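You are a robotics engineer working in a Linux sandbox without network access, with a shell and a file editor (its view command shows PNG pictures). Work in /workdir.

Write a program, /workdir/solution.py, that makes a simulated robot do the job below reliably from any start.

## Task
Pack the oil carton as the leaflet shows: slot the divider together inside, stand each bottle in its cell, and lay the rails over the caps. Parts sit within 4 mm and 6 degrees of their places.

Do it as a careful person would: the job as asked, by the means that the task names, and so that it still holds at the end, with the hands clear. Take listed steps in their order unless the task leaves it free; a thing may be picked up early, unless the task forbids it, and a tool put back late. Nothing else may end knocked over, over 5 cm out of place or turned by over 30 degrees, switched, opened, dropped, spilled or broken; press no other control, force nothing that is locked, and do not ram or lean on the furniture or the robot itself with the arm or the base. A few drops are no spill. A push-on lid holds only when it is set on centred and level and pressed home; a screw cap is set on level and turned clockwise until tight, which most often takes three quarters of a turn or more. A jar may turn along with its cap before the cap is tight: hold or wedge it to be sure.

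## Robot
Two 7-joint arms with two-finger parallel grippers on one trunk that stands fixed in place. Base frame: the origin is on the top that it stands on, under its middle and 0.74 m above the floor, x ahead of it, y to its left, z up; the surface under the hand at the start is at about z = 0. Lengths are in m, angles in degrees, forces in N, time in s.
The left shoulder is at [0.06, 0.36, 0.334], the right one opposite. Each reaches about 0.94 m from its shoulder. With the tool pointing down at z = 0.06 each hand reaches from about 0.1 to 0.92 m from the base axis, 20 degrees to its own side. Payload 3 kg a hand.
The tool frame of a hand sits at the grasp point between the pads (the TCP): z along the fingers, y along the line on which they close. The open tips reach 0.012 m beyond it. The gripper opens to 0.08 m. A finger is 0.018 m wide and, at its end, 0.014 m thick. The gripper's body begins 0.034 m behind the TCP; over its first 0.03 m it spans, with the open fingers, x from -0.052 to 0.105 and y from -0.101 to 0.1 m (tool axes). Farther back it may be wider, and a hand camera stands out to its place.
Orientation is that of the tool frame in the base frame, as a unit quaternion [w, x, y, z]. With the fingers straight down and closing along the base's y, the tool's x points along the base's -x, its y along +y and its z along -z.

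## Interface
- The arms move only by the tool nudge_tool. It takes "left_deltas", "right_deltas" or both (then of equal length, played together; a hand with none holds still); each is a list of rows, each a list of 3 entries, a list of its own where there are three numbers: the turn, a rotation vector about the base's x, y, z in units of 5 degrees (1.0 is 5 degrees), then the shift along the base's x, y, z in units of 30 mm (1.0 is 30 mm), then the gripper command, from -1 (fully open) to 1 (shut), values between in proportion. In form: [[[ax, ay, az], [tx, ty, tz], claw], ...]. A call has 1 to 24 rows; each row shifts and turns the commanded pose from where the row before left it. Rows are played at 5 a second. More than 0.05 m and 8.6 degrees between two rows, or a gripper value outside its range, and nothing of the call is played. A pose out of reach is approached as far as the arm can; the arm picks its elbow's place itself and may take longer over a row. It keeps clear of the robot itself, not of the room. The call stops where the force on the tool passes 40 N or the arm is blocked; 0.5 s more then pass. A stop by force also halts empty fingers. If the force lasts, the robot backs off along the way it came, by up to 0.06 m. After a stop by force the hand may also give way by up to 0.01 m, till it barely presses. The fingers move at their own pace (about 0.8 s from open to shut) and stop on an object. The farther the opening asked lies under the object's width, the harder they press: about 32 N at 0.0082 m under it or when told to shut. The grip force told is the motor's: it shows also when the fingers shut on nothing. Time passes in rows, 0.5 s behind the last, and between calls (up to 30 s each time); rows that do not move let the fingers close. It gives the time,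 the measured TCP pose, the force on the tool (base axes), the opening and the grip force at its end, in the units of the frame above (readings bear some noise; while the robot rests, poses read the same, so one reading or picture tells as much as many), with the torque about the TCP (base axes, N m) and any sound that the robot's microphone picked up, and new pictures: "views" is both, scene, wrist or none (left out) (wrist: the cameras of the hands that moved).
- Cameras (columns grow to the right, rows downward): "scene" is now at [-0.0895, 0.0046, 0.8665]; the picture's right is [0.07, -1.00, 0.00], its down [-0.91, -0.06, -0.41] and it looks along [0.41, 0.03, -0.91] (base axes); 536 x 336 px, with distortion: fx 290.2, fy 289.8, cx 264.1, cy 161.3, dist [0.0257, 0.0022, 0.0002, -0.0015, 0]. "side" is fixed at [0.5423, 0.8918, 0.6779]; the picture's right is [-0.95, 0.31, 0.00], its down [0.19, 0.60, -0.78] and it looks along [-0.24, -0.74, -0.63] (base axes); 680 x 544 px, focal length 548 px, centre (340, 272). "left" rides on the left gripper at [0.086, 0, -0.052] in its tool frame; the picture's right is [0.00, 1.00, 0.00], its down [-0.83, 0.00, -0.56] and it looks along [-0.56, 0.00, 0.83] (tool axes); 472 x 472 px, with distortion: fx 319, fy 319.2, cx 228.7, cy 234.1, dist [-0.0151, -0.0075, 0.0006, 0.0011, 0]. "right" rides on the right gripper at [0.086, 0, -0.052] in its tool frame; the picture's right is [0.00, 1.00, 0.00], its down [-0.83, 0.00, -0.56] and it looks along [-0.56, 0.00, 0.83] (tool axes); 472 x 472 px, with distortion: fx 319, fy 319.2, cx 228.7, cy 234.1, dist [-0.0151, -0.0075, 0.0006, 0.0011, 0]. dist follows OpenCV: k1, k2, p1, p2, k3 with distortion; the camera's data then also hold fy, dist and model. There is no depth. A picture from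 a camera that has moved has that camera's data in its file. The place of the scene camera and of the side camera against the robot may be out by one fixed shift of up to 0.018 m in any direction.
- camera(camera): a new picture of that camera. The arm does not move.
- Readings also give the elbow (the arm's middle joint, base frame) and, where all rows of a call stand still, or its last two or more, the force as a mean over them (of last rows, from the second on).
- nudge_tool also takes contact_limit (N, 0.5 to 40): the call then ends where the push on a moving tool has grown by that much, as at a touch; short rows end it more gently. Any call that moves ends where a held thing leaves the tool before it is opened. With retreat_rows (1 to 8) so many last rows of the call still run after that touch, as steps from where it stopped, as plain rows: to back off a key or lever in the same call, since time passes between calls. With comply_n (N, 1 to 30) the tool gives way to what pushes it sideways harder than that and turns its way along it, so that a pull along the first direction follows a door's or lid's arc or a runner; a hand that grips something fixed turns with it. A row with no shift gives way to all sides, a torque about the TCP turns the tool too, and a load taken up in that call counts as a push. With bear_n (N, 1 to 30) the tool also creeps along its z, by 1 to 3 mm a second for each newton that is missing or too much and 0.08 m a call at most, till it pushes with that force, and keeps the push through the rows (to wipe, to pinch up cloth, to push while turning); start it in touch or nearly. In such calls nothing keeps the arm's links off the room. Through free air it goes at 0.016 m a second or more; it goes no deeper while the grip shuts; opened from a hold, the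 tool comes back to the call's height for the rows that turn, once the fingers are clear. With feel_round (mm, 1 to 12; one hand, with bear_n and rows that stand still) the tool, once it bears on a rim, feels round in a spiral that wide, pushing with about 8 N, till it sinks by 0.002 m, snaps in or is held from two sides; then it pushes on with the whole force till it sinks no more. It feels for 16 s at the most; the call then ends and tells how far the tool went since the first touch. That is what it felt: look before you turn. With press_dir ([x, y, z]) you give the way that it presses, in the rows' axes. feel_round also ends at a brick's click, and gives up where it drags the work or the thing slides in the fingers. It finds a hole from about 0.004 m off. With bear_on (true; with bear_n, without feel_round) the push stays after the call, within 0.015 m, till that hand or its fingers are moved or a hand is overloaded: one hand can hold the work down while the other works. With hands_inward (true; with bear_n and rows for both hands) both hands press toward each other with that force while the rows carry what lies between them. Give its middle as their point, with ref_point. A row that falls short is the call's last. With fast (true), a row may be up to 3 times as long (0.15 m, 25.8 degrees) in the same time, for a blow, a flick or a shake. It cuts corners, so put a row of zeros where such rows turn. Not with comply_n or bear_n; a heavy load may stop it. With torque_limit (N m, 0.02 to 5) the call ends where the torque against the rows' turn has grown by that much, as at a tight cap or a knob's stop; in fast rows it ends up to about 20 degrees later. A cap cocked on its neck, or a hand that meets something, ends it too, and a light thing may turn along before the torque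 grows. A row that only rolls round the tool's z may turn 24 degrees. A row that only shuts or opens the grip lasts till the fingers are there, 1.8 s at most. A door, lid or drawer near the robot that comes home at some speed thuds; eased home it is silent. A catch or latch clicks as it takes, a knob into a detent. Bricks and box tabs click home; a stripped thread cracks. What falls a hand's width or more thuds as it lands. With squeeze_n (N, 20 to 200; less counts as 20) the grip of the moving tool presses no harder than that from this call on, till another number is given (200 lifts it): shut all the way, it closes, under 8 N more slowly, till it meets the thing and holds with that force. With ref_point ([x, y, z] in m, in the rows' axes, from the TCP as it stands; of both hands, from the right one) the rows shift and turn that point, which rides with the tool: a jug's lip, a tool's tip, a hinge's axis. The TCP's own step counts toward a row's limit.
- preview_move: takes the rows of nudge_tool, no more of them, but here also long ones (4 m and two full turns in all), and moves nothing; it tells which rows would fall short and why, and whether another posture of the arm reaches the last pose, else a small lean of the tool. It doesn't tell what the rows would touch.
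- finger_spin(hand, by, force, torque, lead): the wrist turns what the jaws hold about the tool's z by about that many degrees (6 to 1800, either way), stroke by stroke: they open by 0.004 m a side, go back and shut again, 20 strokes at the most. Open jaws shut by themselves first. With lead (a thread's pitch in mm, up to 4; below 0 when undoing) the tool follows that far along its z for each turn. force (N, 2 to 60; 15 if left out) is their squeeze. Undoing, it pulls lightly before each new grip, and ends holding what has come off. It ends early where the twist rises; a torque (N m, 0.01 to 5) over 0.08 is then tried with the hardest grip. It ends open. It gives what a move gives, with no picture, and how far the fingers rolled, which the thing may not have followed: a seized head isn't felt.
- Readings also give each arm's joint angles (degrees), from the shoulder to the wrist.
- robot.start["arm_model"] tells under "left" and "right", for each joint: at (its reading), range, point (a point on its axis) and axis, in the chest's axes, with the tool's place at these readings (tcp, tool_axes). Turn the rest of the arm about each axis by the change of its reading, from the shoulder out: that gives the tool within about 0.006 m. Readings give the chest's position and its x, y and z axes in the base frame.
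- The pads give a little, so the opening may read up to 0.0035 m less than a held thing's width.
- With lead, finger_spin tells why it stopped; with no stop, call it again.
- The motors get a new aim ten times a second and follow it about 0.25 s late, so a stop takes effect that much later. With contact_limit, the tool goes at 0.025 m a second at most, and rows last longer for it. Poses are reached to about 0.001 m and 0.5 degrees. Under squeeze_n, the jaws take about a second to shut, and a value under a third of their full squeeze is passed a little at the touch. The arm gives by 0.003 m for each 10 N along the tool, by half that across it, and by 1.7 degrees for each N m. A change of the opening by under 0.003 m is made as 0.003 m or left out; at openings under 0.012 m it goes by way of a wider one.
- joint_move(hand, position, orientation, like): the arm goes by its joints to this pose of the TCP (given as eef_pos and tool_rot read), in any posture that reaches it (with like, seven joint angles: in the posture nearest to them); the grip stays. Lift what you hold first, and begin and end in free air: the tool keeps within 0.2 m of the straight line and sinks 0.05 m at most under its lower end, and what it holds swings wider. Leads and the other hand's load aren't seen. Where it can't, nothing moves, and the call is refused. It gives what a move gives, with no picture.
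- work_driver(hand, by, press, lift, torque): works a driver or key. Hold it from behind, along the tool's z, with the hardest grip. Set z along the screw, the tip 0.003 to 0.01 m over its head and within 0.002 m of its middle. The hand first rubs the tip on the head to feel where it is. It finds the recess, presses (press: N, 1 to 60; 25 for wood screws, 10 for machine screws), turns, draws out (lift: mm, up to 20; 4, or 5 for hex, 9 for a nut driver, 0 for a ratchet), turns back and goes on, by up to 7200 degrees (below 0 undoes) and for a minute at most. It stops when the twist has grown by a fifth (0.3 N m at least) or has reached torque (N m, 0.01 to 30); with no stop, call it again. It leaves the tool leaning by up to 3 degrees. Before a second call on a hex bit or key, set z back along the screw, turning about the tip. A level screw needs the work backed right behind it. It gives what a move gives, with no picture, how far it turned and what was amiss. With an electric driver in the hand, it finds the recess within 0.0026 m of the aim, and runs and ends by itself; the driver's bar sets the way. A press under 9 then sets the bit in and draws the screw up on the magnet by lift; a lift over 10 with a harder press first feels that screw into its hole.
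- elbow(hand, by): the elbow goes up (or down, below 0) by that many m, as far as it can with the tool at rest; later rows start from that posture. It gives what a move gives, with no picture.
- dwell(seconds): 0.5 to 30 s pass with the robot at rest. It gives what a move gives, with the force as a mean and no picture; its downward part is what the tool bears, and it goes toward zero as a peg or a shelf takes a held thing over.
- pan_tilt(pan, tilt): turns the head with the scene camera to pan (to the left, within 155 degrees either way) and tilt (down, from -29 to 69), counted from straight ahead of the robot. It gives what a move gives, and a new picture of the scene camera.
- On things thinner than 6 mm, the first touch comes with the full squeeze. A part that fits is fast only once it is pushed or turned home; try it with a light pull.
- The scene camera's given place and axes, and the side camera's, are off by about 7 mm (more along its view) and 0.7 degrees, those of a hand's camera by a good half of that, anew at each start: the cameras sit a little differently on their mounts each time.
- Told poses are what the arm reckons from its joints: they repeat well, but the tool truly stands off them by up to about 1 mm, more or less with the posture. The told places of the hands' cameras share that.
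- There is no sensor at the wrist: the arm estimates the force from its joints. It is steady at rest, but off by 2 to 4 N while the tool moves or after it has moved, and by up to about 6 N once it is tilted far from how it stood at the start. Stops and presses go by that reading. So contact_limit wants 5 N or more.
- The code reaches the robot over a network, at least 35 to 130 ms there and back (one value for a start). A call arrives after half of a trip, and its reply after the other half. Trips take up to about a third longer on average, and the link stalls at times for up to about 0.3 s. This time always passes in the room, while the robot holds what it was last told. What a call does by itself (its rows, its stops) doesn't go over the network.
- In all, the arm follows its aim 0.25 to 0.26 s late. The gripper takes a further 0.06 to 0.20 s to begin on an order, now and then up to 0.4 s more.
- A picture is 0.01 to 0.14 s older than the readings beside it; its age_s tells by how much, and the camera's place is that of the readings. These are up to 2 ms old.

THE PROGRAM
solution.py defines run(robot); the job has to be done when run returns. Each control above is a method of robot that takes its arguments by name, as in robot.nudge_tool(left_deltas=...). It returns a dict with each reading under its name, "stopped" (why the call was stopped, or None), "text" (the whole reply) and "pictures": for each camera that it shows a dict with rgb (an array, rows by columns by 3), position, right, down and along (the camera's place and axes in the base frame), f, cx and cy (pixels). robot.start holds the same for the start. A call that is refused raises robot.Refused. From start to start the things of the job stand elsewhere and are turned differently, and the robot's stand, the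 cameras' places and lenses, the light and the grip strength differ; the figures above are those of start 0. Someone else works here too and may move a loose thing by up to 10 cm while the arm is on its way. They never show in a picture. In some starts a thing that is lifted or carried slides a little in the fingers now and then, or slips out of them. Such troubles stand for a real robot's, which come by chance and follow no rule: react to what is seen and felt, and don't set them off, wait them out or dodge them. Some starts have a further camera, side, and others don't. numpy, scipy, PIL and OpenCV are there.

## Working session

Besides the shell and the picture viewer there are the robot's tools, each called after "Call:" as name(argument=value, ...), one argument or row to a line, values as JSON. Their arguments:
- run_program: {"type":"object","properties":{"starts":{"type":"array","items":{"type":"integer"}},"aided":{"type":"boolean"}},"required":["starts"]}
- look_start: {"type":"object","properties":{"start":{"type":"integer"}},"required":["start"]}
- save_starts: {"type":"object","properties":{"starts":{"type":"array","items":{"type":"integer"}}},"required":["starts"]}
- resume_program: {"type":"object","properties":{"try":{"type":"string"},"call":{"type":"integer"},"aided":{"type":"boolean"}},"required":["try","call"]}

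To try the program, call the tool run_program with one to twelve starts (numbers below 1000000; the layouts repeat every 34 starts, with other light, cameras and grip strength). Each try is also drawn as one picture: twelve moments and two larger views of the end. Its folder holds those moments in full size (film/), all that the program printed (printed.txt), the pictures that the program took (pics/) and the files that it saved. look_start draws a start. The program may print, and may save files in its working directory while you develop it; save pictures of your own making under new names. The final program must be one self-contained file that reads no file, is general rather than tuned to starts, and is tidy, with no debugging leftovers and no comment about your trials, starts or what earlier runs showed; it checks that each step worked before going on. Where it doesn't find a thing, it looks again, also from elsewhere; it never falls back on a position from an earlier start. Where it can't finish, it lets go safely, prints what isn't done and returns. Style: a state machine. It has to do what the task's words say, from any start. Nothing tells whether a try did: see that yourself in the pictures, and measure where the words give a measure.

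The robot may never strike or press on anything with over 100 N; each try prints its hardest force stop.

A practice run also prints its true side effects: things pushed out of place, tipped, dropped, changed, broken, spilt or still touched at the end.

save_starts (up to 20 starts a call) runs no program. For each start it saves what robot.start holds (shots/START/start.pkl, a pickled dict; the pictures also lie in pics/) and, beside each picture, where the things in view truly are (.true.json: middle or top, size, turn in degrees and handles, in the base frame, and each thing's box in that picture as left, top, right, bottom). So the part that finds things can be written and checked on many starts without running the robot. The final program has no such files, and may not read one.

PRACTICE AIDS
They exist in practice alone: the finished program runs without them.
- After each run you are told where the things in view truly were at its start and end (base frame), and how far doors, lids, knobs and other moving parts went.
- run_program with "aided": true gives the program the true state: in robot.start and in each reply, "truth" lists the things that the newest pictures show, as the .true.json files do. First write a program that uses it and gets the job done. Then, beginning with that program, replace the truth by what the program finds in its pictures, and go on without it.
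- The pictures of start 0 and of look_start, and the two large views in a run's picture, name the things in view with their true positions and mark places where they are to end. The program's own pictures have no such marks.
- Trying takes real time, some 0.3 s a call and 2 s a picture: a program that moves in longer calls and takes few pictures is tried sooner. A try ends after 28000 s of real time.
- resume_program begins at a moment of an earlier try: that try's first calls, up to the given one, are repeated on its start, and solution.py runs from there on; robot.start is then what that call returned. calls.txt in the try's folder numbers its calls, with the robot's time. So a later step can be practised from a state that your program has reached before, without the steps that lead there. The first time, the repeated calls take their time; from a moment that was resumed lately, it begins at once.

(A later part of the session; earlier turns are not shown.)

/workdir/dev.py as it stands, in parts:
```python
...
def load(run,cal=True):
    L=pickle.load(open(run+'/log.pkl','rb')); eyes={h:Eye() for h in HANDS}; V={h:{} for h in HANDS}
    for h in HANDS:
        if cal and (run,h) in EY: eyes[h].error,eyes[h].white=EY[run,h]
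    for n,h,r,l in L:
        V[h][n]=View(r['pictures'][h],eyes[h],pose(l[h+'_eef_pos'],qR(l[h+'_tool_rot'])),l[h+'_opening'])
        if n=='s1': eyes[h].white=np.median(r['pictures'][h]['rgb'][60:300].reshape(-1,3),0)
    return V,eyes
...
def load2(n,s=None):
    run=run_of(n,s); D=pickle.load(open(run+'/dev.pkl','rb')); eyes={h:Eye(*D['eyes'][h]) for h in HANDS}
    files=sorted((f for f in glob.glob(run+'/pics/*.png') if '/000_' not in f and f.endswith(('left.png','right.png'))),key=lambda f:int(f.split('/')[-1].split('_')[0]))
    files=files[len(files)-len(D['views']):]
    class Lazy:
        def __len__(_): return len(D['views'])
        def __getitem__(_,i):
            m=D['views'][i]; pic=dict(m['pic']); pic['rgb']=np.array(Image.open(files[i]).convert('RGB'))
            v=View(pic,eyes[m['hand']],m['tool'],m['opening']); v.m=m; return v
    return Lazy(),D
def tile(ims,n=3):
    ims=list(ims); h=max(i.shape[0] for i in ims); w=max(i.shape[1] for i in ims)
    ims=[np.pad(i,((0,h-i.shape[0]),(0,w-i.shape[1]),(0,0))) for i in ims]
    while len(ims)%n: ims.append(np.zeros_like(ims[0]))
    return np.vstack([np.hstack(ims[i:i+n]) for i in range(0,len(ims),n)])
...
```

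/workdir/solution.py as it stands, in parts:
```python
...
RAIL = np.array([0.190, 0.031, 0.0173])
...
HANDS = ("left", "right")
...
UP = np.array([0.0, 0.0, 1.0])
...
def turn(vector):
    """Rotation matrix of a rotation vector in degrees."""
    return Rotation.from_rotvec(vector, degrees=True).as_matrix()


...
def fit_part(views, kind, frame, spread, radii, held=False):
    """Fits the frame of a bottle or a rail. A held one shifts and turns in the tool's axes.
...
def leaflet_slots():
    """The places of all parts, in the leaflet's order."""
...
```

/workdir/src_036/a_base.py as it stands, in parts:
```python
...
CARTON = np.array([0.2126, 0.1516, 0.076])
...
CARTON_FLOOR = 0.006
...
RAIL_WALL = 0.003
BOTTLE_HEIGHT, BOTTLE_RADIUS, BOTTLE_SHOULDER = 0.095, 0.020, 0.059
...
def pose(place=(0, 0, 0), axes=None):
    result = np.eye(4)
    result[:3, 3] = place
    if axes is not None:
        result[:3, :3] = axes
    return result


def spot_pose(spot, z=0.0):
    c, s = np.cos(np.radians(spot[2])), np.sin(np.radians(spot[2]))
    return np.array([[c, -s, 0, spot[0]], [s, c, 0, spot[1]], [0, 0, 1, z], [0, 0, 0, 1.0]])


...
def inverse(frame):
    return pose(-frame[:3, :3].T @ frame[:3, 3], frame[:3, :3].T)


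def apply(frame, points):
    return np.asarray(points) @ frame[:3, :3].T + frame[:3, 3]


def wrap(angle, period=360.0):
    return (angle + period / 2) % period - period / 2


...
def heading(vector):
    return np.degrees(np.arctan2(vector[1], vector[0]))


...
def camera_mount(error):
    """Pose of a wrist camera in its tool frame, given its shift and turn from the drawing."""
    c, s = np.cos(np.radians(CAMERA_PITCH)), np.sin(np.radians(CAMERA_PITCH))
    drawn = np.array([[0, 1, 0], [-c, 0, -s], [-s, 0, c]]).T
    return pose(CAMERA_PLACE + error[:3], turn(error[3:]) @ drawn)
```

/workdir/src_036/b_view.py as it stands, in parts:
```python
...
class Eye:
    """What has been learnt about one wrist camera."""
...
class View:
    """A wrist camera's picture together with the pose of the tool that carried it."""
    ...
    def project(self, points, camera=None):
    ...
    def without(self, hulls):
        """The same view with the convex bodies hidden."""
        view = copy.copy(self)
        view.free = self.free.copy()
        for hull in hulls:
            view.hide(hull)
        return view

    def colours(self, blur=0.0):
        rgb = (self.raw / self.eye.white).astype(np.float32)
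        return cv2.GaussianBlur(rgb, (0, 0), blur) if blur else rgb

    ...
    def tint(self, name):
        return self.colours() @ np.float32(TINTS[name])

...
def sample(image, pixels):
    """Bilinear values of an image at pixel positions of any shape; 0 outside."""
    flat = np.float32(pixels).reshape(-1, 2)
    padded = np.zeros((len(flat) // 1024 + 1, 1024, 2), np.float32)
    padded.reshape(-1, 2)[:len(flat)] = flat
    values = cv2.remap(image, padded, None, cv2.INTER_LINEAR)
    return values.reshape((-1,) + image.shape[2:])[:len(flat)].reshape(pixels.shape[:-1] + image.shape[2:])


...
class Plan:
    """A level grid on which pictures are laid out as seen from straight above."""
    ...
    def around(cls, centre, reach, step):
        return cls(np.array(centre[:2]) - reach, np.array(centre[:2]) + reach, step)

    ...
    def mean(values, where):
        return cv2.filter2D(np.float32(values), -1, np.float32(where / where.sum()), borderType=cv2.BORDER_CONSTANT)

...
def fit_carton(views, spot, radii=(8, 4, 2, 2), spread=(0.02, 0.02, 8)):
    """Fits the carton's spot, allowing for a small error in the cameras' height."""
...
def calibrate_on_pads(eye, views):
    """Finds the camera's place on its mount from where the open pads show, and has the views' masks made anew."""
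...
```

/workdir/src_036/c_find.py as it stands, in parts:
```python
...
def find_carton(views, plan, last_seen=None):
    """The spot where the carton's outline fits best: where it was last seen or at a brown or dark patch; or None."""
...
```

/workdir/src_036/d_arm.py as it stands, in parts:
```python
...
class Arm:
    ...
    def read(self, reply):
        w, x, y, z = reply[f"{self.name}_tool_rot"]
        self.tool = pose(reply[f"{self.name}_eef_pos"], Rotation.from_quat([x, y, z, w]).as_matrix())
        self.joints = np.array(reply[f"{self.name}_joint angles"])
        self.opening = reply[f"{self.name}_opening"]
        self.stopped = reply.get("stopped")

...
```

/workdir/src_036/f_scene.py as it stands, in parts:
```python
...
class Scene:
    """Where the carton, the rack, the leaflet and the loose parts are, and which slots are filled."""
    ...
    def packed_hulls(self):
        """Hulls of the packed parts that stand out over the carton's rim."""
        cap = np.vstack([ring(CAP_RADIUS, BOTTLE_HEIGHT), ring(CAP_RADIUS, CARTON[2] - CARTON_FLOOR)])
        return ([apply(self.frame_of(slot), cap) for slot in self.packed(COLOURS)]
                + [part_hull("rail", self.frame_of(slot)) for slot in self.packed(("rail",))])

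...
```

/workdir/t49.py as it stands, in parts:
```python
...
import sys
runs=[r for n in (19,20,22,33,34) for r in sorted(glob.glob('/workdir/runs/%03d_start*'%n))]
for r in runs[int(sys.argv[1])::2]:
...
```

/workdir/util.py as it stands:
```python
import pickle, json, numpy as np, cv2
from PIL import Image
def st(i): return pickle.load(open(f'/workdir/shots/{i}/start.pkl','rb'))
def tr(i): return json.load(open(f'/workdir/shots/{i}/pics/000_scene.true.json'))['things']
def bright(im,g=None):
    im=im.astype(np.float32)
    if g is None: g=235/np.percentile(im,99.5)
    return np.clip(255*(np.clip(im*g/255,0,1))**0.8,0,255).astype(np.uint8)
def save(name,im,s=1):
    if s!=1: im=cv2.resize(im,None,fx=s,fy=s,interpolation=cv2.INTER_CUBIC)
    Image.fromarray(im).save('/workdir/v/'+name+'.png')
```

View /workdir/runs/037_start351/film.png

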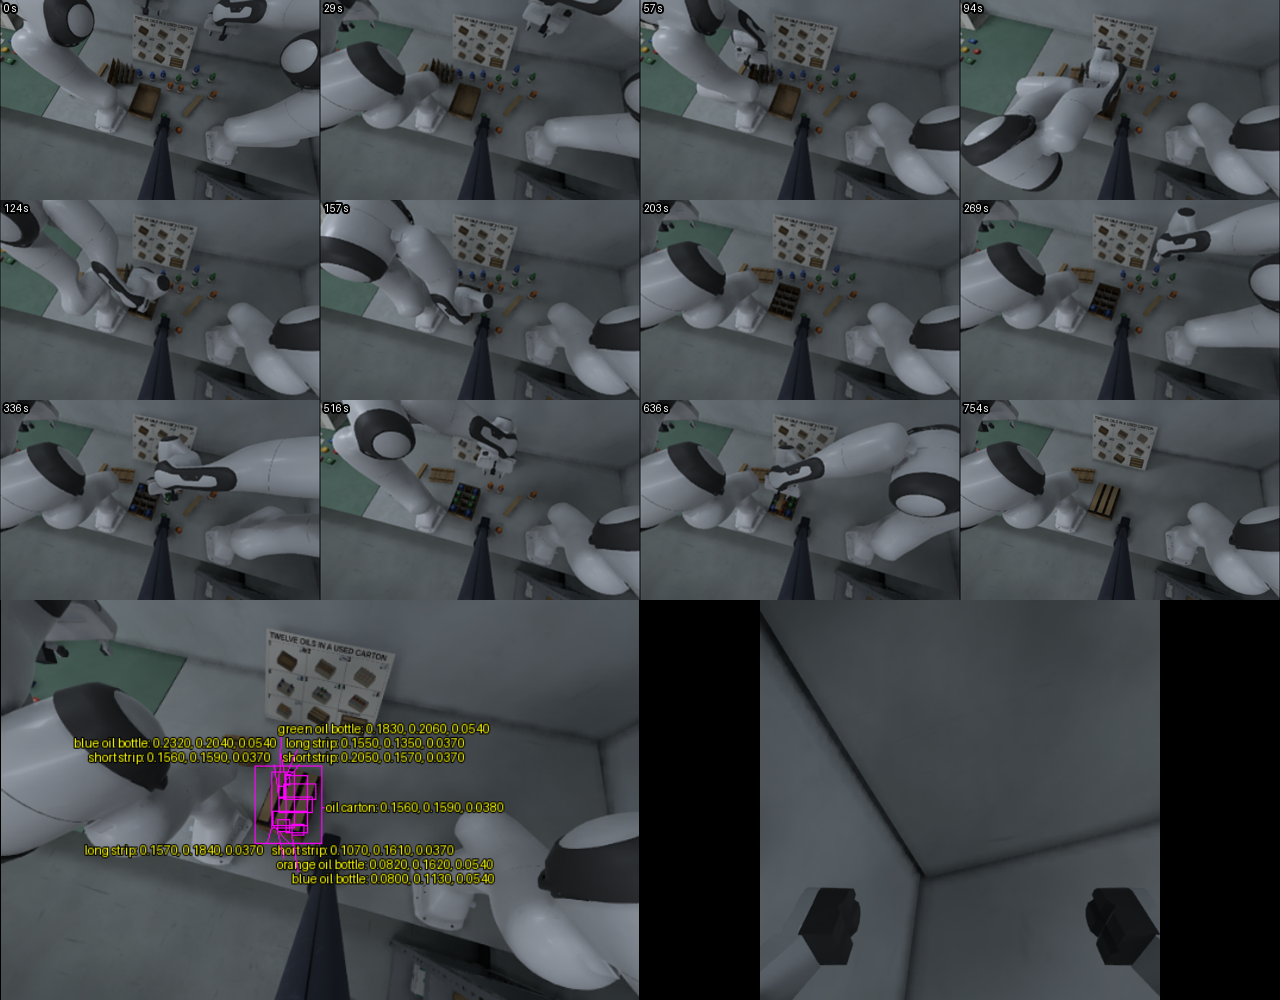

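```bash
cd /workdir && export OMP_NUM_THREADS=1 && cat > rails.py <<'E'
# python rails.py RUN : measures the rails in the last picture of each try (works on the final build)
from dev import *
import json
ims=[]
for run in sorted(glob.glob('runs/%03d_start*'%int(sys.argv[1]))):
    fs=sorted((f for f in glob.glob(run+'/pics/*.png') if '/000_' not in f),key=lambda f:int(f.split('/')[-1].split('_')[0]))
    J=[json.load(open(f[:-3]+'json')) for f in fs]; j=J[-1]; rgb=np.array(Image.open(fs[-1]).convert('RGB'))
    cam=pose(j['position'],np.array([j['right'],j['down'],j['along']]).T); eye=Eye()
    first=np.array(Image.open(fs[2 if fs[-1].endswith('right.png') else 3]).convert('RGB')); eye.white=np.median(first[100:320].reshape(-1,3),0)
    v=View(dict(j,rgb=rgb),eye,cam@inverse(camera_mount(np.zeros(6))),0.08)
    c=cam[:3,3]+cam[:3,2]*(CARTON[2]-cam[2,3])/cam[2,2]
    sc=Scene()
    for s in sc.slots: s.filled=True
    best=None
    r=find_carton([v],Plan.around(c,0.3,0.005))
    for yaw in ([r[2]] if r is not None else [])+list(heading(cam[:3,0])+np.arange(0,180,30)):
        sc.carton=np.r_[c[:2],yaw]
        for radii in ((14,8,4),(4,2,2)): f=fit_carton([v.without(sc.packed_hulls())],sc.carton,radii); sc.carton=f.x
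        if best is None or f.support>best.support: best=f
    F=spot_pose(best.x); zt=CARTON_FLOOR+BOTTLE_HEIGHT+RAIL_WALL
    u,w=np.meshgrid(np.arange(-0.12,0.12,0.0005),np.arange(-0.09,0.09,0.0005))
    px=v.project(apply(F,np.stack([u,w,np.full_like(u,zt)],-1))); top=sample(np.float32(v.tint('card')),px); im=sample(np.float32(bright(v.raw)),px).astype(np.uint8); out=[]
    for y in (-0.049,0,0.049):
        lvl=np.median(top[(abs(u)<0.08)&(abs(w-y)<0.008)]); on=(top>0.72*lvl).astype(np.uint8)
        on=cv2.morphologyEx(on,cv2.MORPH_OPEN,np.ones((31,31),np.uint8)); n,lab=cv2.connectedComponents(on)
        m=lab==lab[np.unravel_index((abs(u)+abs(w-y)).argmin(),u.shape)]
        (cx,cy),(a,b),ang=cv2.minAreaRect(np.float32(np.c_[u[m],w[m]]*1000))
        out.append('%5.1f %5.1f %4.1f° (%3.0fx%2.0f)'%(cx,cy-1000*y,wrap(ang,90),max(a,b),min(a,b)))
        cv2.rectangle(im,(int((0.12-0.095)/0.0005),int((y+0.09-0.0155)/0.0005)),(int((0.12+0.095)/0.0005),int((y+0.09+0.0155)/0.0005)),(255,0,0),1)
    s=run.split('start')[1]; surveys=sum(abs(k['position'][2]-J[0]['position'][2])<0.004 and abs(k['position'][1]-J[0]['position'][1])<0.004 for k in J)
    print(s,'rim %.2f'%best.support,' | '.join(out),'surveys',surveys)
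    im=cv2.resize(im,(300,225),interpolation=cv2.INTER_AREA); cv2.putText(im,s,(3,14),0,0.5,(0,0,255),2); ims.append(im)
save('a',tile(ims,4))
E
python rails.py 37
```

```text
340 rim 0.50  -0.0   0.1  0.6° (187x29) |  -0.5  -1.7  0.4° (191x29) |  -1.5  -1.3  0.6° (186x30) surveys 1
341 rim 0.50  -1.5   1.2  0.0° (184x30) |  -2.0  -0.4  0.2° (184x29) |  -1.8  -1.0  0.0° (184x30) surveys 1
342 rim 0.50  10.0 -13.5  0.0° (219x55) |  -3.5  -0.6 -0.3° (195x31) |  -2.5   2.0  0.0° (195x31) surveys 2
344 rim 1.00  -0.5   0.8  0.0° (188x30) |  -1.0  -0.7  0.3° (188x30) |  -0.5  -0.1  0.6° (188x31) surveys 1
345 rim 0.88  -0.2  -0.4 -0.6° (189x31) |   0.5  -0.8 -0.4° (189x30) |   1.5  -0.3 -0.4° (189x31) surveys 2
346 rim 0.44  -3.5  -1.2  0.0° (194x32) |  -2.7  -0.9 -0.4° (194x31) |  -2.5   0.8  0.0° (194x32) surveys 1
347 rim 0.50  -3.0  -0.0 -0.2° (193x30) |  -2.0   1.2  0.5° (193x30) |  -2.0   1.9  0.4° (193x32) surveys 1
348 rim 0.31  -4.6   2.3 -3.2° (195x32) |  10.0   2.2 -0.2° (219x40) |   6.1   4.6 -3.1° (205x32) surveys 1
349 rim 0.56   3.0   2.0 -0.4° (183x30) |  15.6  -7.0 -2.0° (210x46) |   2.8  -0.8  0.0° (182x30) surveys 1
350 rim 0.88   0.5   1.2  0.4° (188x31) |   0.0   0.5  0.0° (188x30) |   0.0   1.0  0.0° (188x30) surveys 1
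351 rim 1.00  -0.3   0.2 -0.3° (189x31) |   0.2  -1.2  0.0° (188x30) |  -0.2   0.0  0.0° (188x31) surveys 1
352 rim 0.56  14.6   1.2  6.5° (215x39) |   0.1  -0.4  4.4° (192x32) |  -4.0   1.4  4.7° (192x32) surveys 1
```

View /workdir/v/a.png

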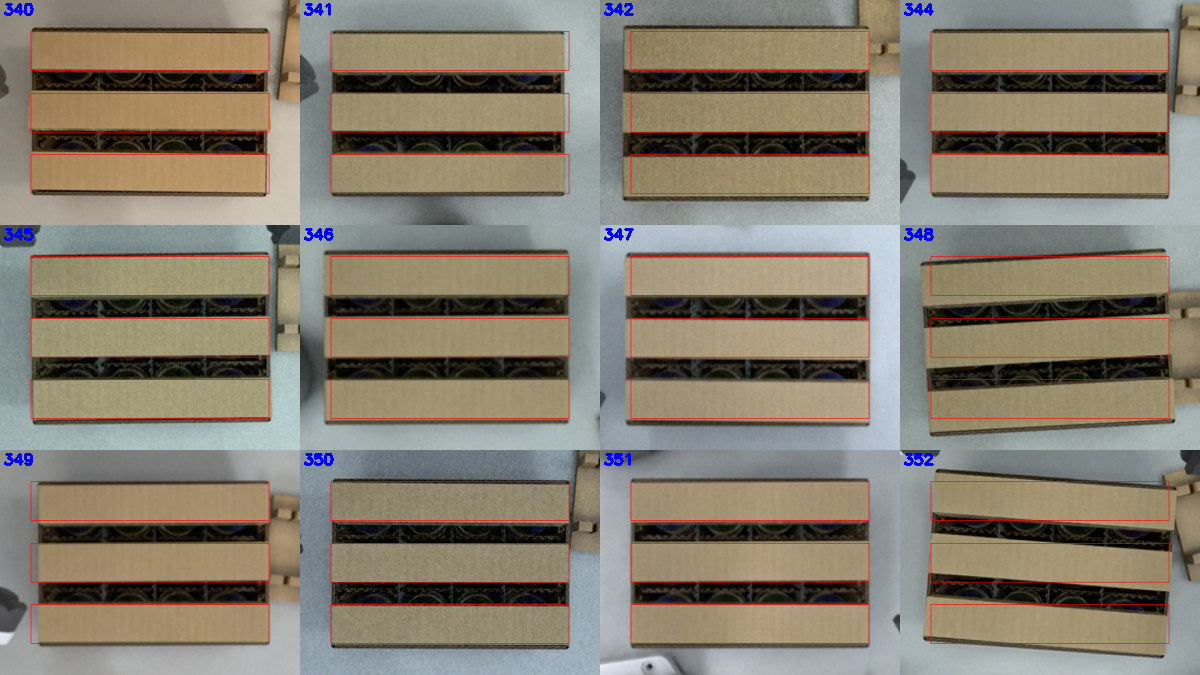

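```bash
cd /workdir && export OMP_NUM_THREADS=1 && python - <<'E'
s=open('rails.py').read()
s=s.replace("    c=cam[:3,3]+cam","""    def mk(f):
        k=json.load(open(f[:-3]+'json')); cm=pose(k['position'],np.array([k['right'],k['down'],k['along']]).T)
        w=View(dict(k,rgb=np.array(Image.open(f).convert('RGB'))),eye,cm@inverse(camera_mount(np.zeros(6))),0.08); w.free; return w
    calibrate_on_pads(eye,[mk(f) for f in (fs[:3] if fs[-1].endswith('right.png') else fs[3:6])])
    cam=v.camera
    c=cam[:3,3]+cam""")
s=s.replace("on=(top>0.72*lvl).astype(np.uint8)","on=((top>0.72*lvl)&(abs(u)<0.101)&(abs(w-y)<0.024)).astype(np.uint8)")
s=s.replace("""        (cx,cy),(a,b),ang=cv2.minAreaRect(np.float32(np.c_[u[m],w[m]]*1000))
        out.append('%5.1f %5.1f %4.1f° (%3.0fx%2.0f)'%(cx,cy-1000*y,wrap(ang,90),max(a,b),min(a,b)))""",
"""        cols=[k for k in range(m.shape[1]) if abs(u[0,k])<0.08 and m[:,k].any()]
        slope,cy=np.polyfit(u[0,cols],[w[m[:,k],k].mean() for k in cols],1); wid=np.median(m[:,cols].sum(0))*0.5
        light=sample(v.colours().mean(-1),px)[abs(w[:,0]-cy)<0.008].mean(0); g=np.gradient(gaussian_filter1d(sample(np.float32(v.tint('card')),px)[abs(w[:,0]-cy)<0.008].mean(0),1.5))
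        lo=u[0][np.argmax(np.where(abs(u[0]+0.095)<0.008,g,-9))]; hi=u[0][np.argmin(np.where(abs(u[0]-0.095)<0.008,g,9))]
        out.append('%5.1f %5.1f %4.1f° (%3.0fx%2.0f)'%(500*(lo+hi),1000*(cy-y),np.degrees(slope),1000*(hi-lo),wid))""")
open('rails.py','w').write(s)
E
python rails.py 37
```

```text
340 rim 1.00   0.0  -0.3  0.4° (191x29) |   0.0  -1.9  0.1° (195x30) |  -0.5  -1.3  0.4° (191x30) surveys 1
341 rim 1.00   0.5   0.0  0.3° (190x30) |   0.3  -0.5  0.3° (191x30) |   0.3   0.1  0.0° (191x30) surveys 1
342 rim 1.00   0.8  -0.0  0.2° (191x30) |   0.0  -0.7 -0.1° (191x30) |   0.0   0.3 -0.0° (191x30) surveys 2
344 rim 1.00   0.0   0.4  0.6° (191x31) |  -1.0  -0.7  0.8° (191x30) |  -0.5   0.1  1.1° (191x31) surveys 1
345 rim 1.00   0.3  -0.2  0.2° (191x30) |   0.3  -0.8  0.3° (191x30) |   0.8  -0.4  0.3° (191x30) surveys 2
346 rim 0.75  -0.2   0.2  0.4° (191x30) |   0.0  -1.0 -0.0° (191x30) |  -0.2  -0.8  0.3° (191x30) surveys 1
347 rim 1.00  -0.7   0.7  0.3° (192x30) |  -0.2   0.2  0.2° (192x30) |   1.3   0.5 -0.5° (192x30) surveys 1
348 rim 1.00   0.3   0.7  0.2° (191x30) |   0.3  -0.4 -0.1° (192x30) |   0.0   0.4  0.3° (191x30) surveys 1
349 rim 1.00   0.8   0.4 -0.1° (191x30) |   0.3  -0.5 -0.0° (191x30) |   0.0   0.6  0.3° (190x31) surveys 1
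350 rim 0.78   0.8   1.1  0.9° (191x30) |   0.3   0.3  0.6° (191x30) |  -0.2   1.1  0.6° (191x30) surveys 1
351 rim 1.00  -0.2   0.3 -0.2° (191x30) |   0.3  -1.1 -0.3° (191x30) |  -0.2  -0.0  0.2° (191x31) surveys 1
352 rim 1.00   0.0   0.7  0.4° (190x30) |   0.3  -0.4  0.6° (191x30) |  -0.2   0.8  0.8° (191x31) surveys 1
```

View /workdir/v/a.png

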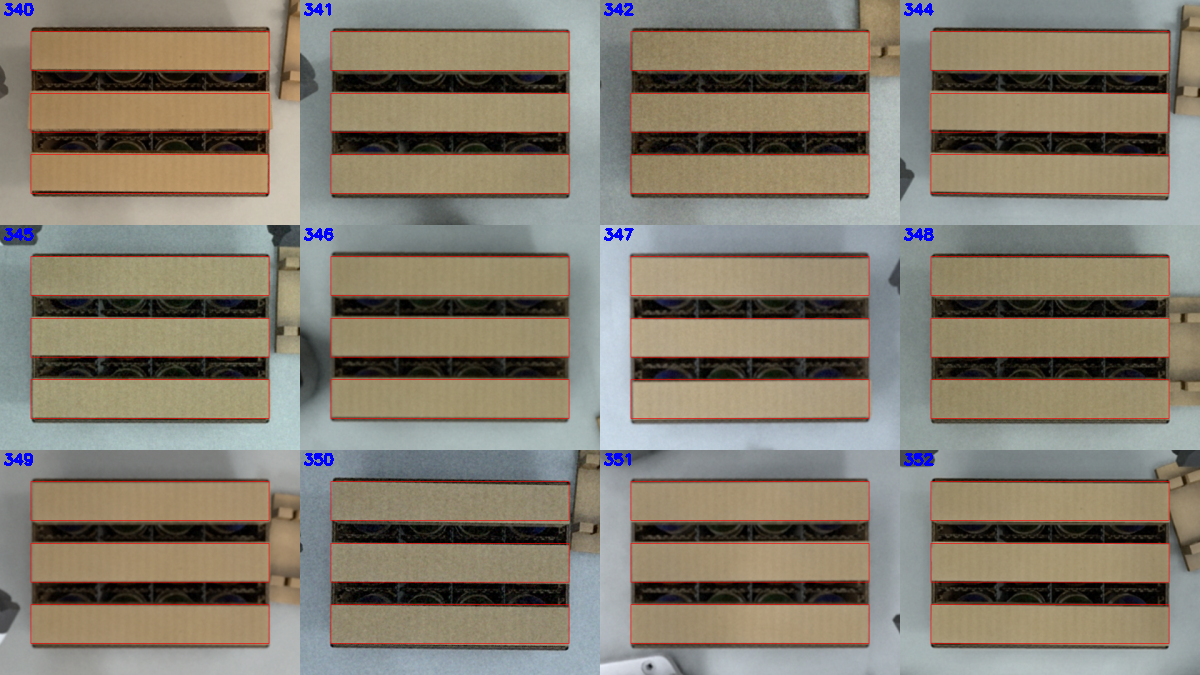

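```bash
cd /workdir && export OMP_NUM_THREADS=1 && python - <<'E'
from dev import *
fs=sorted((f for f in glob.glob('runs/037_start340/pics/*.png') if '/000_' not in f),key=lambda f:int(f.split('/')[-1].split('_')[0]))
L=lambda f: bright(np.array(Image.open(f).convert('RGB')))
big=cv2.resize(L(fs[-1])[60:410,60:410],None,fx=2,fy=2,interpolation=cv2.INTER_CUBIC)
print(len(fs),fs[-22:])
sm=[cv2.resize(L(f),(350,350),interpolation=cv2.INTER_AREA) for f in (fs[-2],fs[-9],fs[-16],fs[-17])]
save('a',np.hstack([big,tile(sm,2)]))
E
grep -n "def is_seated" -A12 solution.py; grep -n "^def sight" -A25 solution.py
```

```text
127 ['runs/037_start340/pics/438_left.png', 'runs/037_start340/pics/441_left.png', 'runs/037_start340/pics/445_left.png', 'runs/037_start340/pics/447_left.png', 'runs/037_start340/pics/450_left.png', 'runs/037_start340/pics/454_left.png', 'runs/037_start340/pics/458_left.png', 'runs/037_start340/pics/461_left.png', 'runs/037_start340/pics/463_left.png', 'runs/037_start340/pics/467_left.png', 'runs/037_start340/pics/470_left.png', 'runs/037_start340/pics/473_left.png', 'runs/037_start340/pics/477_left.png', 'runs/037_start340/pics/481_left.png', 'runs/037_start340/pics/484_left.png', 'runs/037_start340/pics/486_left.png', 'runs/037_start340/pics/490_left.png', 'runs/037_start340/pics/492_left.png', 'runs/037_start340/pics/497_left.png', 'runs/037_start340/pics/501_left.png', 'runs/037_start340/pics/505_left.png', 'runs/037_start340/pics/507_left.png']
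2174:def is_seated(kind, frame, seat, within=0.003):
2175-    """Tells whether a part at the frame sits in its seat, either way round."""
2176-    error = inverse(seat) @ frame
2177-    if error[0, 0] < 0:
2178-        error = error @ spot_pose((0, 0, 180))
2179-    if kind in COLOURS:
2180-        return np.linalg.norm(error[:2, 3]) < within
2181-    rise = (part_hull(kind, error) - part_points(kind))[:, 2].max()
2182-    if kind in STRIP_LENGTH:
2183-        return rise < 0.003 and np.linalg.norm(error[:2, 3]) < within + 0.001
2184-    return rise < 0.005 and np.linalg.norm(error[:2, 3]) < within and abs(pose_spot(error)[2]) < 2
2185-
2186-
2157:def sight(view, part, close=True):
2158-    """The part's frame as the view shows it near where it is expected, or None."""
2159-    if part.kind in COLOURS:
2160-        frame, score = fit_bottle(view, part.kind, part.frame)
2161-    elif part.kind == "rail":
2162-        frame, score = fit_rail(view, part.frame, LYING)
2163-        if score < 0.75 and part.slot is not None:
2164-            frame, score = max((frame, score + 0.1), fit_rail(view, part.frame, PERCHED), key=lambda item: item[1])
2165-    elif part.slot is None:
2166-        frame, score = fit_strip(view, part.kind, part.frame, (0.003 if close else 0.011, 0.005, 0, 0, 1.5))
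2167-    else:
2168-        frame, score = fit_strip(view, part.kind, part.frame, (0.002, 0.002, 0.004, 2, 0))
2169-        if score < 0.7:
2170-            frame, score = fit_strip(view, part.kind, shifted(part.frame, 0.02 * UP), (0.006, 0.003, 0.04, 16, 0))
2171-    return frame if score > 0.55 else None
2172-
2173-
2174-def is_seated(kind, frame, seat, within=0.003):
2175-    """Tells whether a part at the frame sits in its seat, either way round."""
2176-    error = inverse(seat) @ frame
2177-    if error[0, 0] < 0:
2178-        error = error @ spot_pose((0, 0, 180))
2179-    if kind in COLOURS:
2180-        return np.linalg.norm(error[:2, 3]) < within
2181-    rise = (part_hull(kind, error) - part_points(kind))[:, 2].max()
2182-    if kind in STRIP_LENGTH:
```

View /workdir/v/a.png

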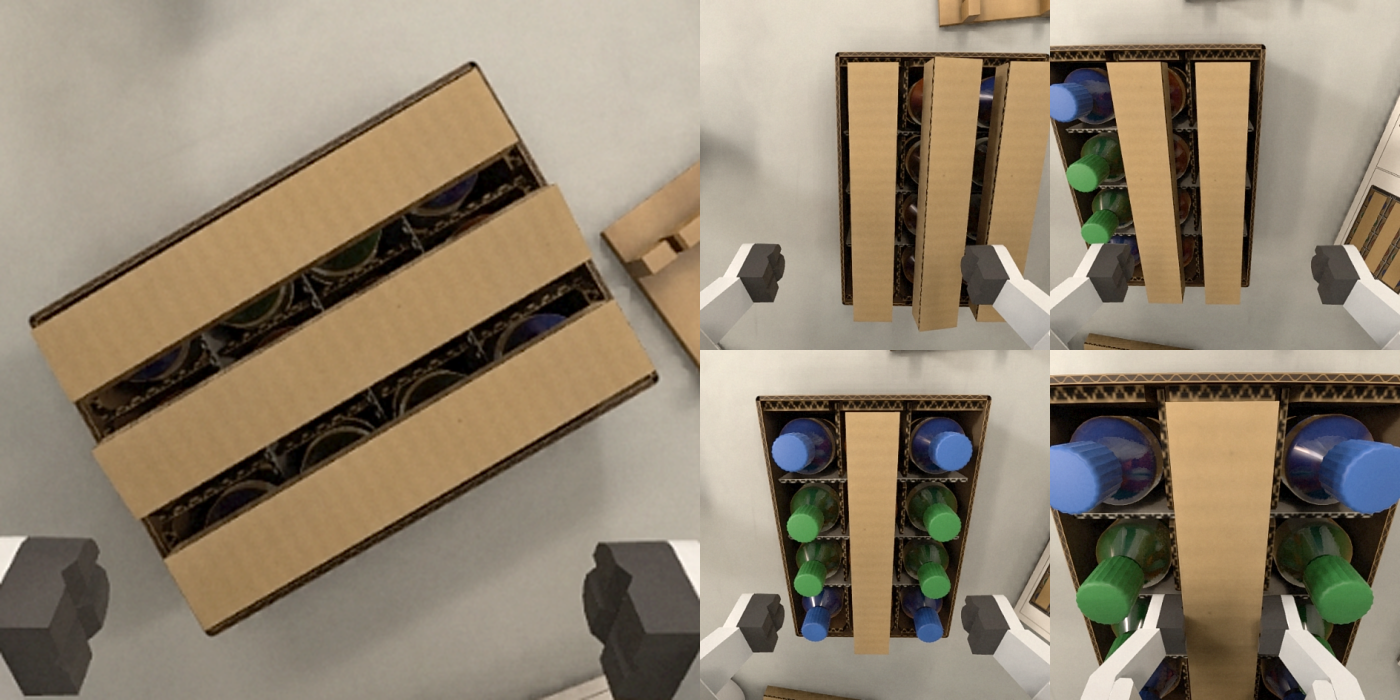

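```bash
cd /workdir && export OMP_NUM_THREADS=1 && sed -n 458,470p solution.py; cat > fin.py <<'E'
from dev import *
import json
def pics(run):
    fs=sorted((f for f in glob.glob(run+'/pics/*.png') if '/000_' not in f),key=lambda f:int(f.split('/')[-1].split('_')[0])); eyes={h:Eye() for h in HANDS}
    def mk(i,opening=0.08):
        f=fs[i]; k=json.load(open(f[:-3]+'json')); cm=pose(k['position'],np.array([k['right'],k['down'],k['along']]).T)
        w=View(dict(k,rgb=np.array(Image.open(f).convert('RGB'))),eyes['right' if f.endswith('right.png') else 'left'],cm@inverse(camera_mount(np.zeros(6))),opening); w.free; return w
    for g,m in (((0,1,2),2),((3,4,5),3)):
        vs=[mk(i) for i in g]; vs[0].eye.white=np.median(mk(m).raw[100:320].reshape(-1,3),0); calibrate_on_pads(vs[0].eye,vs)
    return fs,mk
E
python - <<'E'
from fin import *
fs,mk=pics('runs/037_start340'); F=spot_pose((0.313,0.001,-84)); seat=F@leaflet_slots()[-3].frame
for idx in ((-16,),(-9,),(-2,),(-1,),(-9,-2,-1)):
    vs=[mk(i) for i in idx]
    for roll in (0,-10,10):
        f=fit_part(vs,'rail',seat@pose((0,0,0),turn([roll,0,0])),(0.005,0.005,0.01,15,5,3),(8,5,3,2)); e=inverse(seat)@f.x
        print(idx,roll,round(f.support,2),apply(e,RAIL[2]*UP)*1000-RAIL[2]*UP*1000,Rotation.from_matrix(e[:3,:3]).as_rotvec(degrees=True))
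ims=[cv2.resize(bright(mk(i).raw),(340,340),interpolation=cv2.INTER_AREA) for i in (-18,-17,-12,-11,-10,-4,-3)]
ims.append(cv2.resize(bright(mk(-2).raw)[40:150,230:400],(340,220),interpolation=cv2.INTER_CUBIC))
save('a',tile(ims,4))
E
```

```text
# ---------------------------------------------------------------- finding the parts

# How far a part may shift (x, y, z) and turn (about x, y, z) from where it is expected.
STANDING = (0.01, 0.01, 0, 0, 0, 0)
LYING = (0.02, 0.02, 0, 0, 0, 8)
PERCHED = (0.005, 0.005, 0.004, 3, 4, 3)
SHIFTED = (0.003, 0.0004, 0.003, 0, 0, 0)
SLID = (0.003, 0.0004, 0.003, 0.3, 5, 0.4)
SWUNG = (0, 0.0004, 0, 0.3, 5, 0.4)

# How far, in pixels, edges are sought in the rounds of a fit.
NEAR = (4, 2, 2)
FAR = (14, 8, 4, 2, 2)
(-16,) 0 1.0 [ 0.65  0.7  -1.35] [ 0.38 -1.39 -0.01]
(-16,) -10 1.0 [ 0.65  0.71 -1.34] [ 0.26 -1.38 -0.01]
(-16,) 10 1.0 [ 0.65  0.69 -1.35] [ 0.5  -1.39 -0.01]
(-9,) 0 0.99 [ 1.02 -0.27 -1.61] [ 3.92 -1.35  0.35]
(-9,) -10 0.99 [ 1.01 -0.27 -1.67] [ 3.69 -1.41  0.37]
(-9,) 10 0.99 [ 1.05 -0.14 -1.18] [ 4.54 -1.07  0.24]
(-2,) 0 0.64 [-0.41 -1.59  6.04] [-10.66  -2.33  -0.53]
(-2,) -10 0.99 [-0.32  3.56  5.45] [-12.5   -2.43  -0.35]
(-2,) 10 0.7 [ 0.83 -1.84  9.97] [ 5.48 -0.33  0.54]
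(-1,) 0 0.99 [-0.3   3.34  5.44] [-7.8  -1.17 -0.17]
(-1,) -10 0.99 [-0.3   3.35  5.44] [-8.03 -1.17 -0.17]
(-1,) 10 0.99 [-0.26  3.33  5.44] [-7.54 -1.12 -0.16]
(-9, -2, -1) 0 0.75 [1.22 1.51 3.8 ] [10.17  1.22 -0.58]
(-9, -2, -1) -10 0.82 [0.11 4.02 4.02] [-12.04  -1.09   0.23]
(-9, -2, -1) 10 0.76 [1.22 1.49 3.69] [10.12  1.1  -0.51]
```

View /workdir/v/a.png

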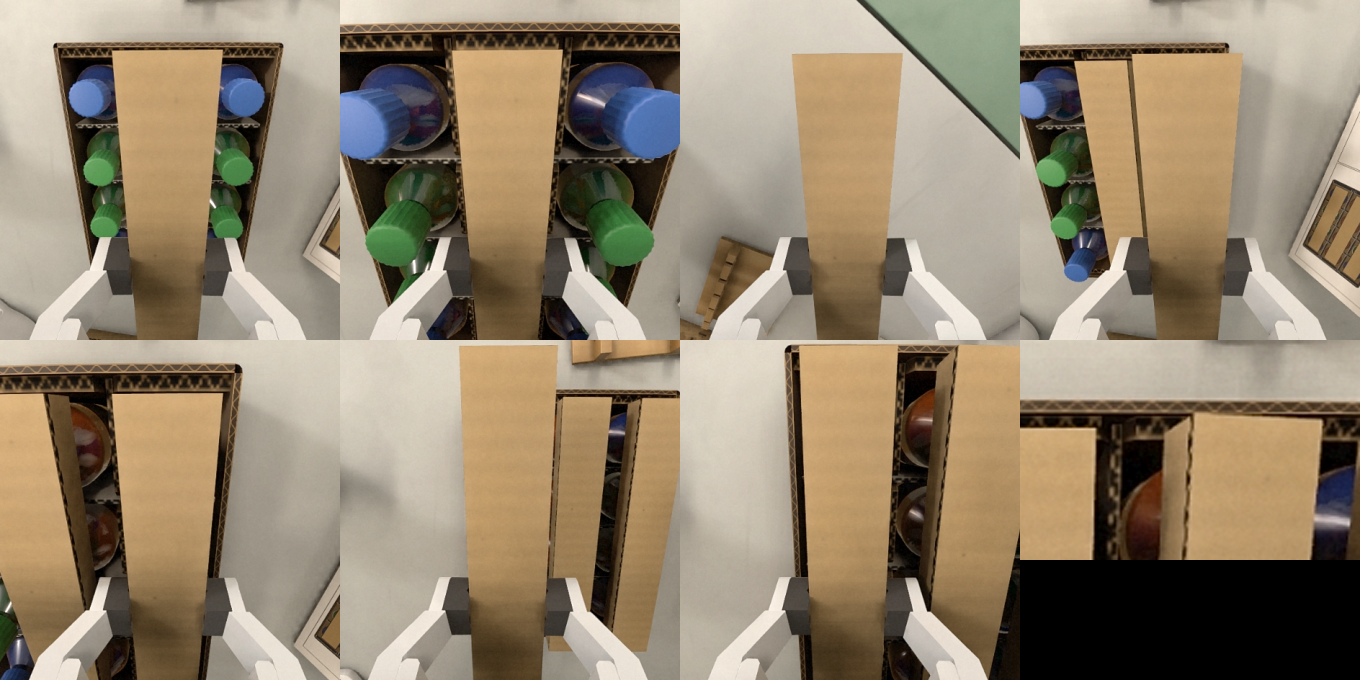

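```bash
cd /workdir && export OMP_NUM_THREADS=1
cat > t50.py <<'E'
from dev import *
FREE=(0.005,0.005,0.01,15,5,3)
def six(v,seat):
    fits=[fit_part([v],'rail',seat@pose((0,0,z),turn([roll,0,0])),FREE,(8,5,3,2)) for z,roll in ((0,0),(0.005,-10),(0.005,10))]
    f=max(fits,key=lambda f:f.support-0.03*(f is not fits[0])); e=inverse(seat)@f.x
    return np.r_[f.support,(apply(e,RAIL[2]*UP)-RAIL[2]*UP)*1000,Rotation.from_matrix(e[:3,:3]).as_rotvec(degrees=True)]
if __name__=='__main__':
    R=[]
    for n in (19,20,22,33,34,36):
        for r in sorted(glob.glob('/workdir/runs/%03d_start*'%n)):
            s=int(r.split('start')[-1]); V,D=load2(n,s); v=V[len(V)-1]
            if not all(v.m['filled']): continue
            for i,slot in enumerate(leaflet_slots()[-3:]):
                x=six(v,spot_pose(v.m['carton'])@slot.frame); R.append(x)
                if x[0]<0.8 or abs(x[3])>2 or abs(x[4])>4.5 or abs(x[5])>1.5 or abs(x[1:3]).max()>2.5: print(n,s,i,x)
    R=np.array(R); print(len(R),'median',np.median(R,0),'\n95%',np.percentile(abs(R),95,axis=0))
E
python t50.py; python - <<'E'
from fin import *
from t50 import six
fs,mk=pics('runs/037_start340'); seat=spot_pose((0.313,0.001,-84))@leaflet_slots()[-3].frame
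for i in (-11,-10,-9,-4,-3,-2,-1): print(i,six(mk(i,0.08 if i in(-9,-2,-1) else 0.03),seat))
E
```

```text
19 170 0 [ 1.   -0.75 -0.61  0.44 -0.1  -2.05  0.7 ]
19 173 0 [ 1.    2.15 -0.67  0.59 -0.16  3.54 -0.7 ]
19 173 1 [ 1.    0.19 -0.04  0.74 -6.27 -0.35 -0.04]
19 176 0 [ 1.    2.07  0.07  0.83 -0.13  3.19  0.74]
19 176 2 [ 1.   -1.69  1.24  0.54  4.64 -0.27  0.14]
19 185 1 [ 0.99 -0.47 -0.53  0.52 -6.28 -0.64 -0.18]
19 193 2 [ 1.   -0.43  0.43  0.28  5.41 -0.62  0.13]
20 208 0 [ 1.   -1.87 -0.73  1.05 -1.09 -2.   -0.89]
20 208 2 [ 1.   -0.78  0.4   1.19  6.13  0.27 -0.09]
20 221 2 [ 1.   -0.87  0.21  0.88  4.92 -0.26 -0.05]
20 222 0 [  1.     0.02   0.34   0.07 -10.82  -0.9   -0.26]
20 222 1 [ 0.99 -0.84  1.03  0.36 -4.73 -0.87 -0.17]
20 223 0 [ 1.   -1.08 -1.15 -0.16  0.58 -3.51  0.23]
20 232 0 [ 1.   -1.8  -1.4   0.06 -1.   -2.59 -0.39]
22 262 0 [ 1.    2.1  -0.83  1.   -0.64  2.83  0.19]
22 263 0 [ 0.99 -3.03 -1.42  2.14 -0.85 -4.97 -0.41]
22 265 0 [ 1.   -2.31 -0.3   0.22 -0.09 -3.13 -0.11]
22 267 0 [ 1.   -2.7  -0.28  0.13  0.21 -2.74  1.63]
22 270 2 [ 1.    1.9  -0.15  0.18  0.85  1.71 -0.37]
22 271 2 [1.   1.55 0.56 0.49 2.89 2.2  0.07]
33 272 0 [ 0.99 -0.4  -1.02  4.04  4.93  1.49 -0.05]
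33 274 1 [ 0.97  3.2  -0.27  0.96 -7.65  4.68 -1.03]
33 277 2 [ 1.   -2.03  0.05  1.08  4.65 -1.07  0.3 ]
33 283 2 [1.   0.28 0.94 0.48 4.78 0.81 0.38]
34 286 0 [ 1.   -2.   -1.54  0.18 -0.17 -2.15  0.03]
34 292 0 [ 1.   -2.33 -2.28  1.16 -0.26 -3.61  0.4 ]
34 292 2 [ 1.    0.3  -1.64  0.67  4.95  0.01 -0.3 ]
34 294 0 [ 1.   -2.96 -0.4   0.45 -0.25 -2.07 -0.31]
34 295 2 [ 1.   -1.88  0.24  0.73  2.92 -1.96  0.02]
36 297 2 [1.   0.83 0.95 0.11 5.   0.32 0.22]
36 302 0 [ 1.   -1.3  -1.11  0.41  0.19 -1.89  0.72]
36 302 1 [ 1.    1.3  -0.63 -0.57  5.68  0.08  0.18]
36 305 0 [ 1.    1.04 -1.1   0.72  0.81  2.15  0.08]
207 median [ 1.   -0.14 -0.29  0.24 -0.18 -0.14  0.07] 
95% [1.   2.09 1.54 0.99 4.88 2.19 0.75]
-11 [ 1.    0.91 -0.75 -2.83  3.82  0.01 -0.17]
-10 [ 1.    0.77 -0.25 -1.25  0.88 -0.24 -0.03]
-9 [ 0.99  1.02 -0.27 -1.61  3.92 -1.35  0.35]
-4 [ 0.98  0.08  2.91 -4.43 -2.88  0.87  0.37]
-3 [ 1.   -0.18  1.93 -0.89 -0.04  0.02  0.06]
-2 [  0.99  -0.19   3.49   5.67 -12.69  -2.24  -0.27]
-1 [ 0.99 -0.3   3.34  5.44 -7.8  -1.17 -0.17]
```

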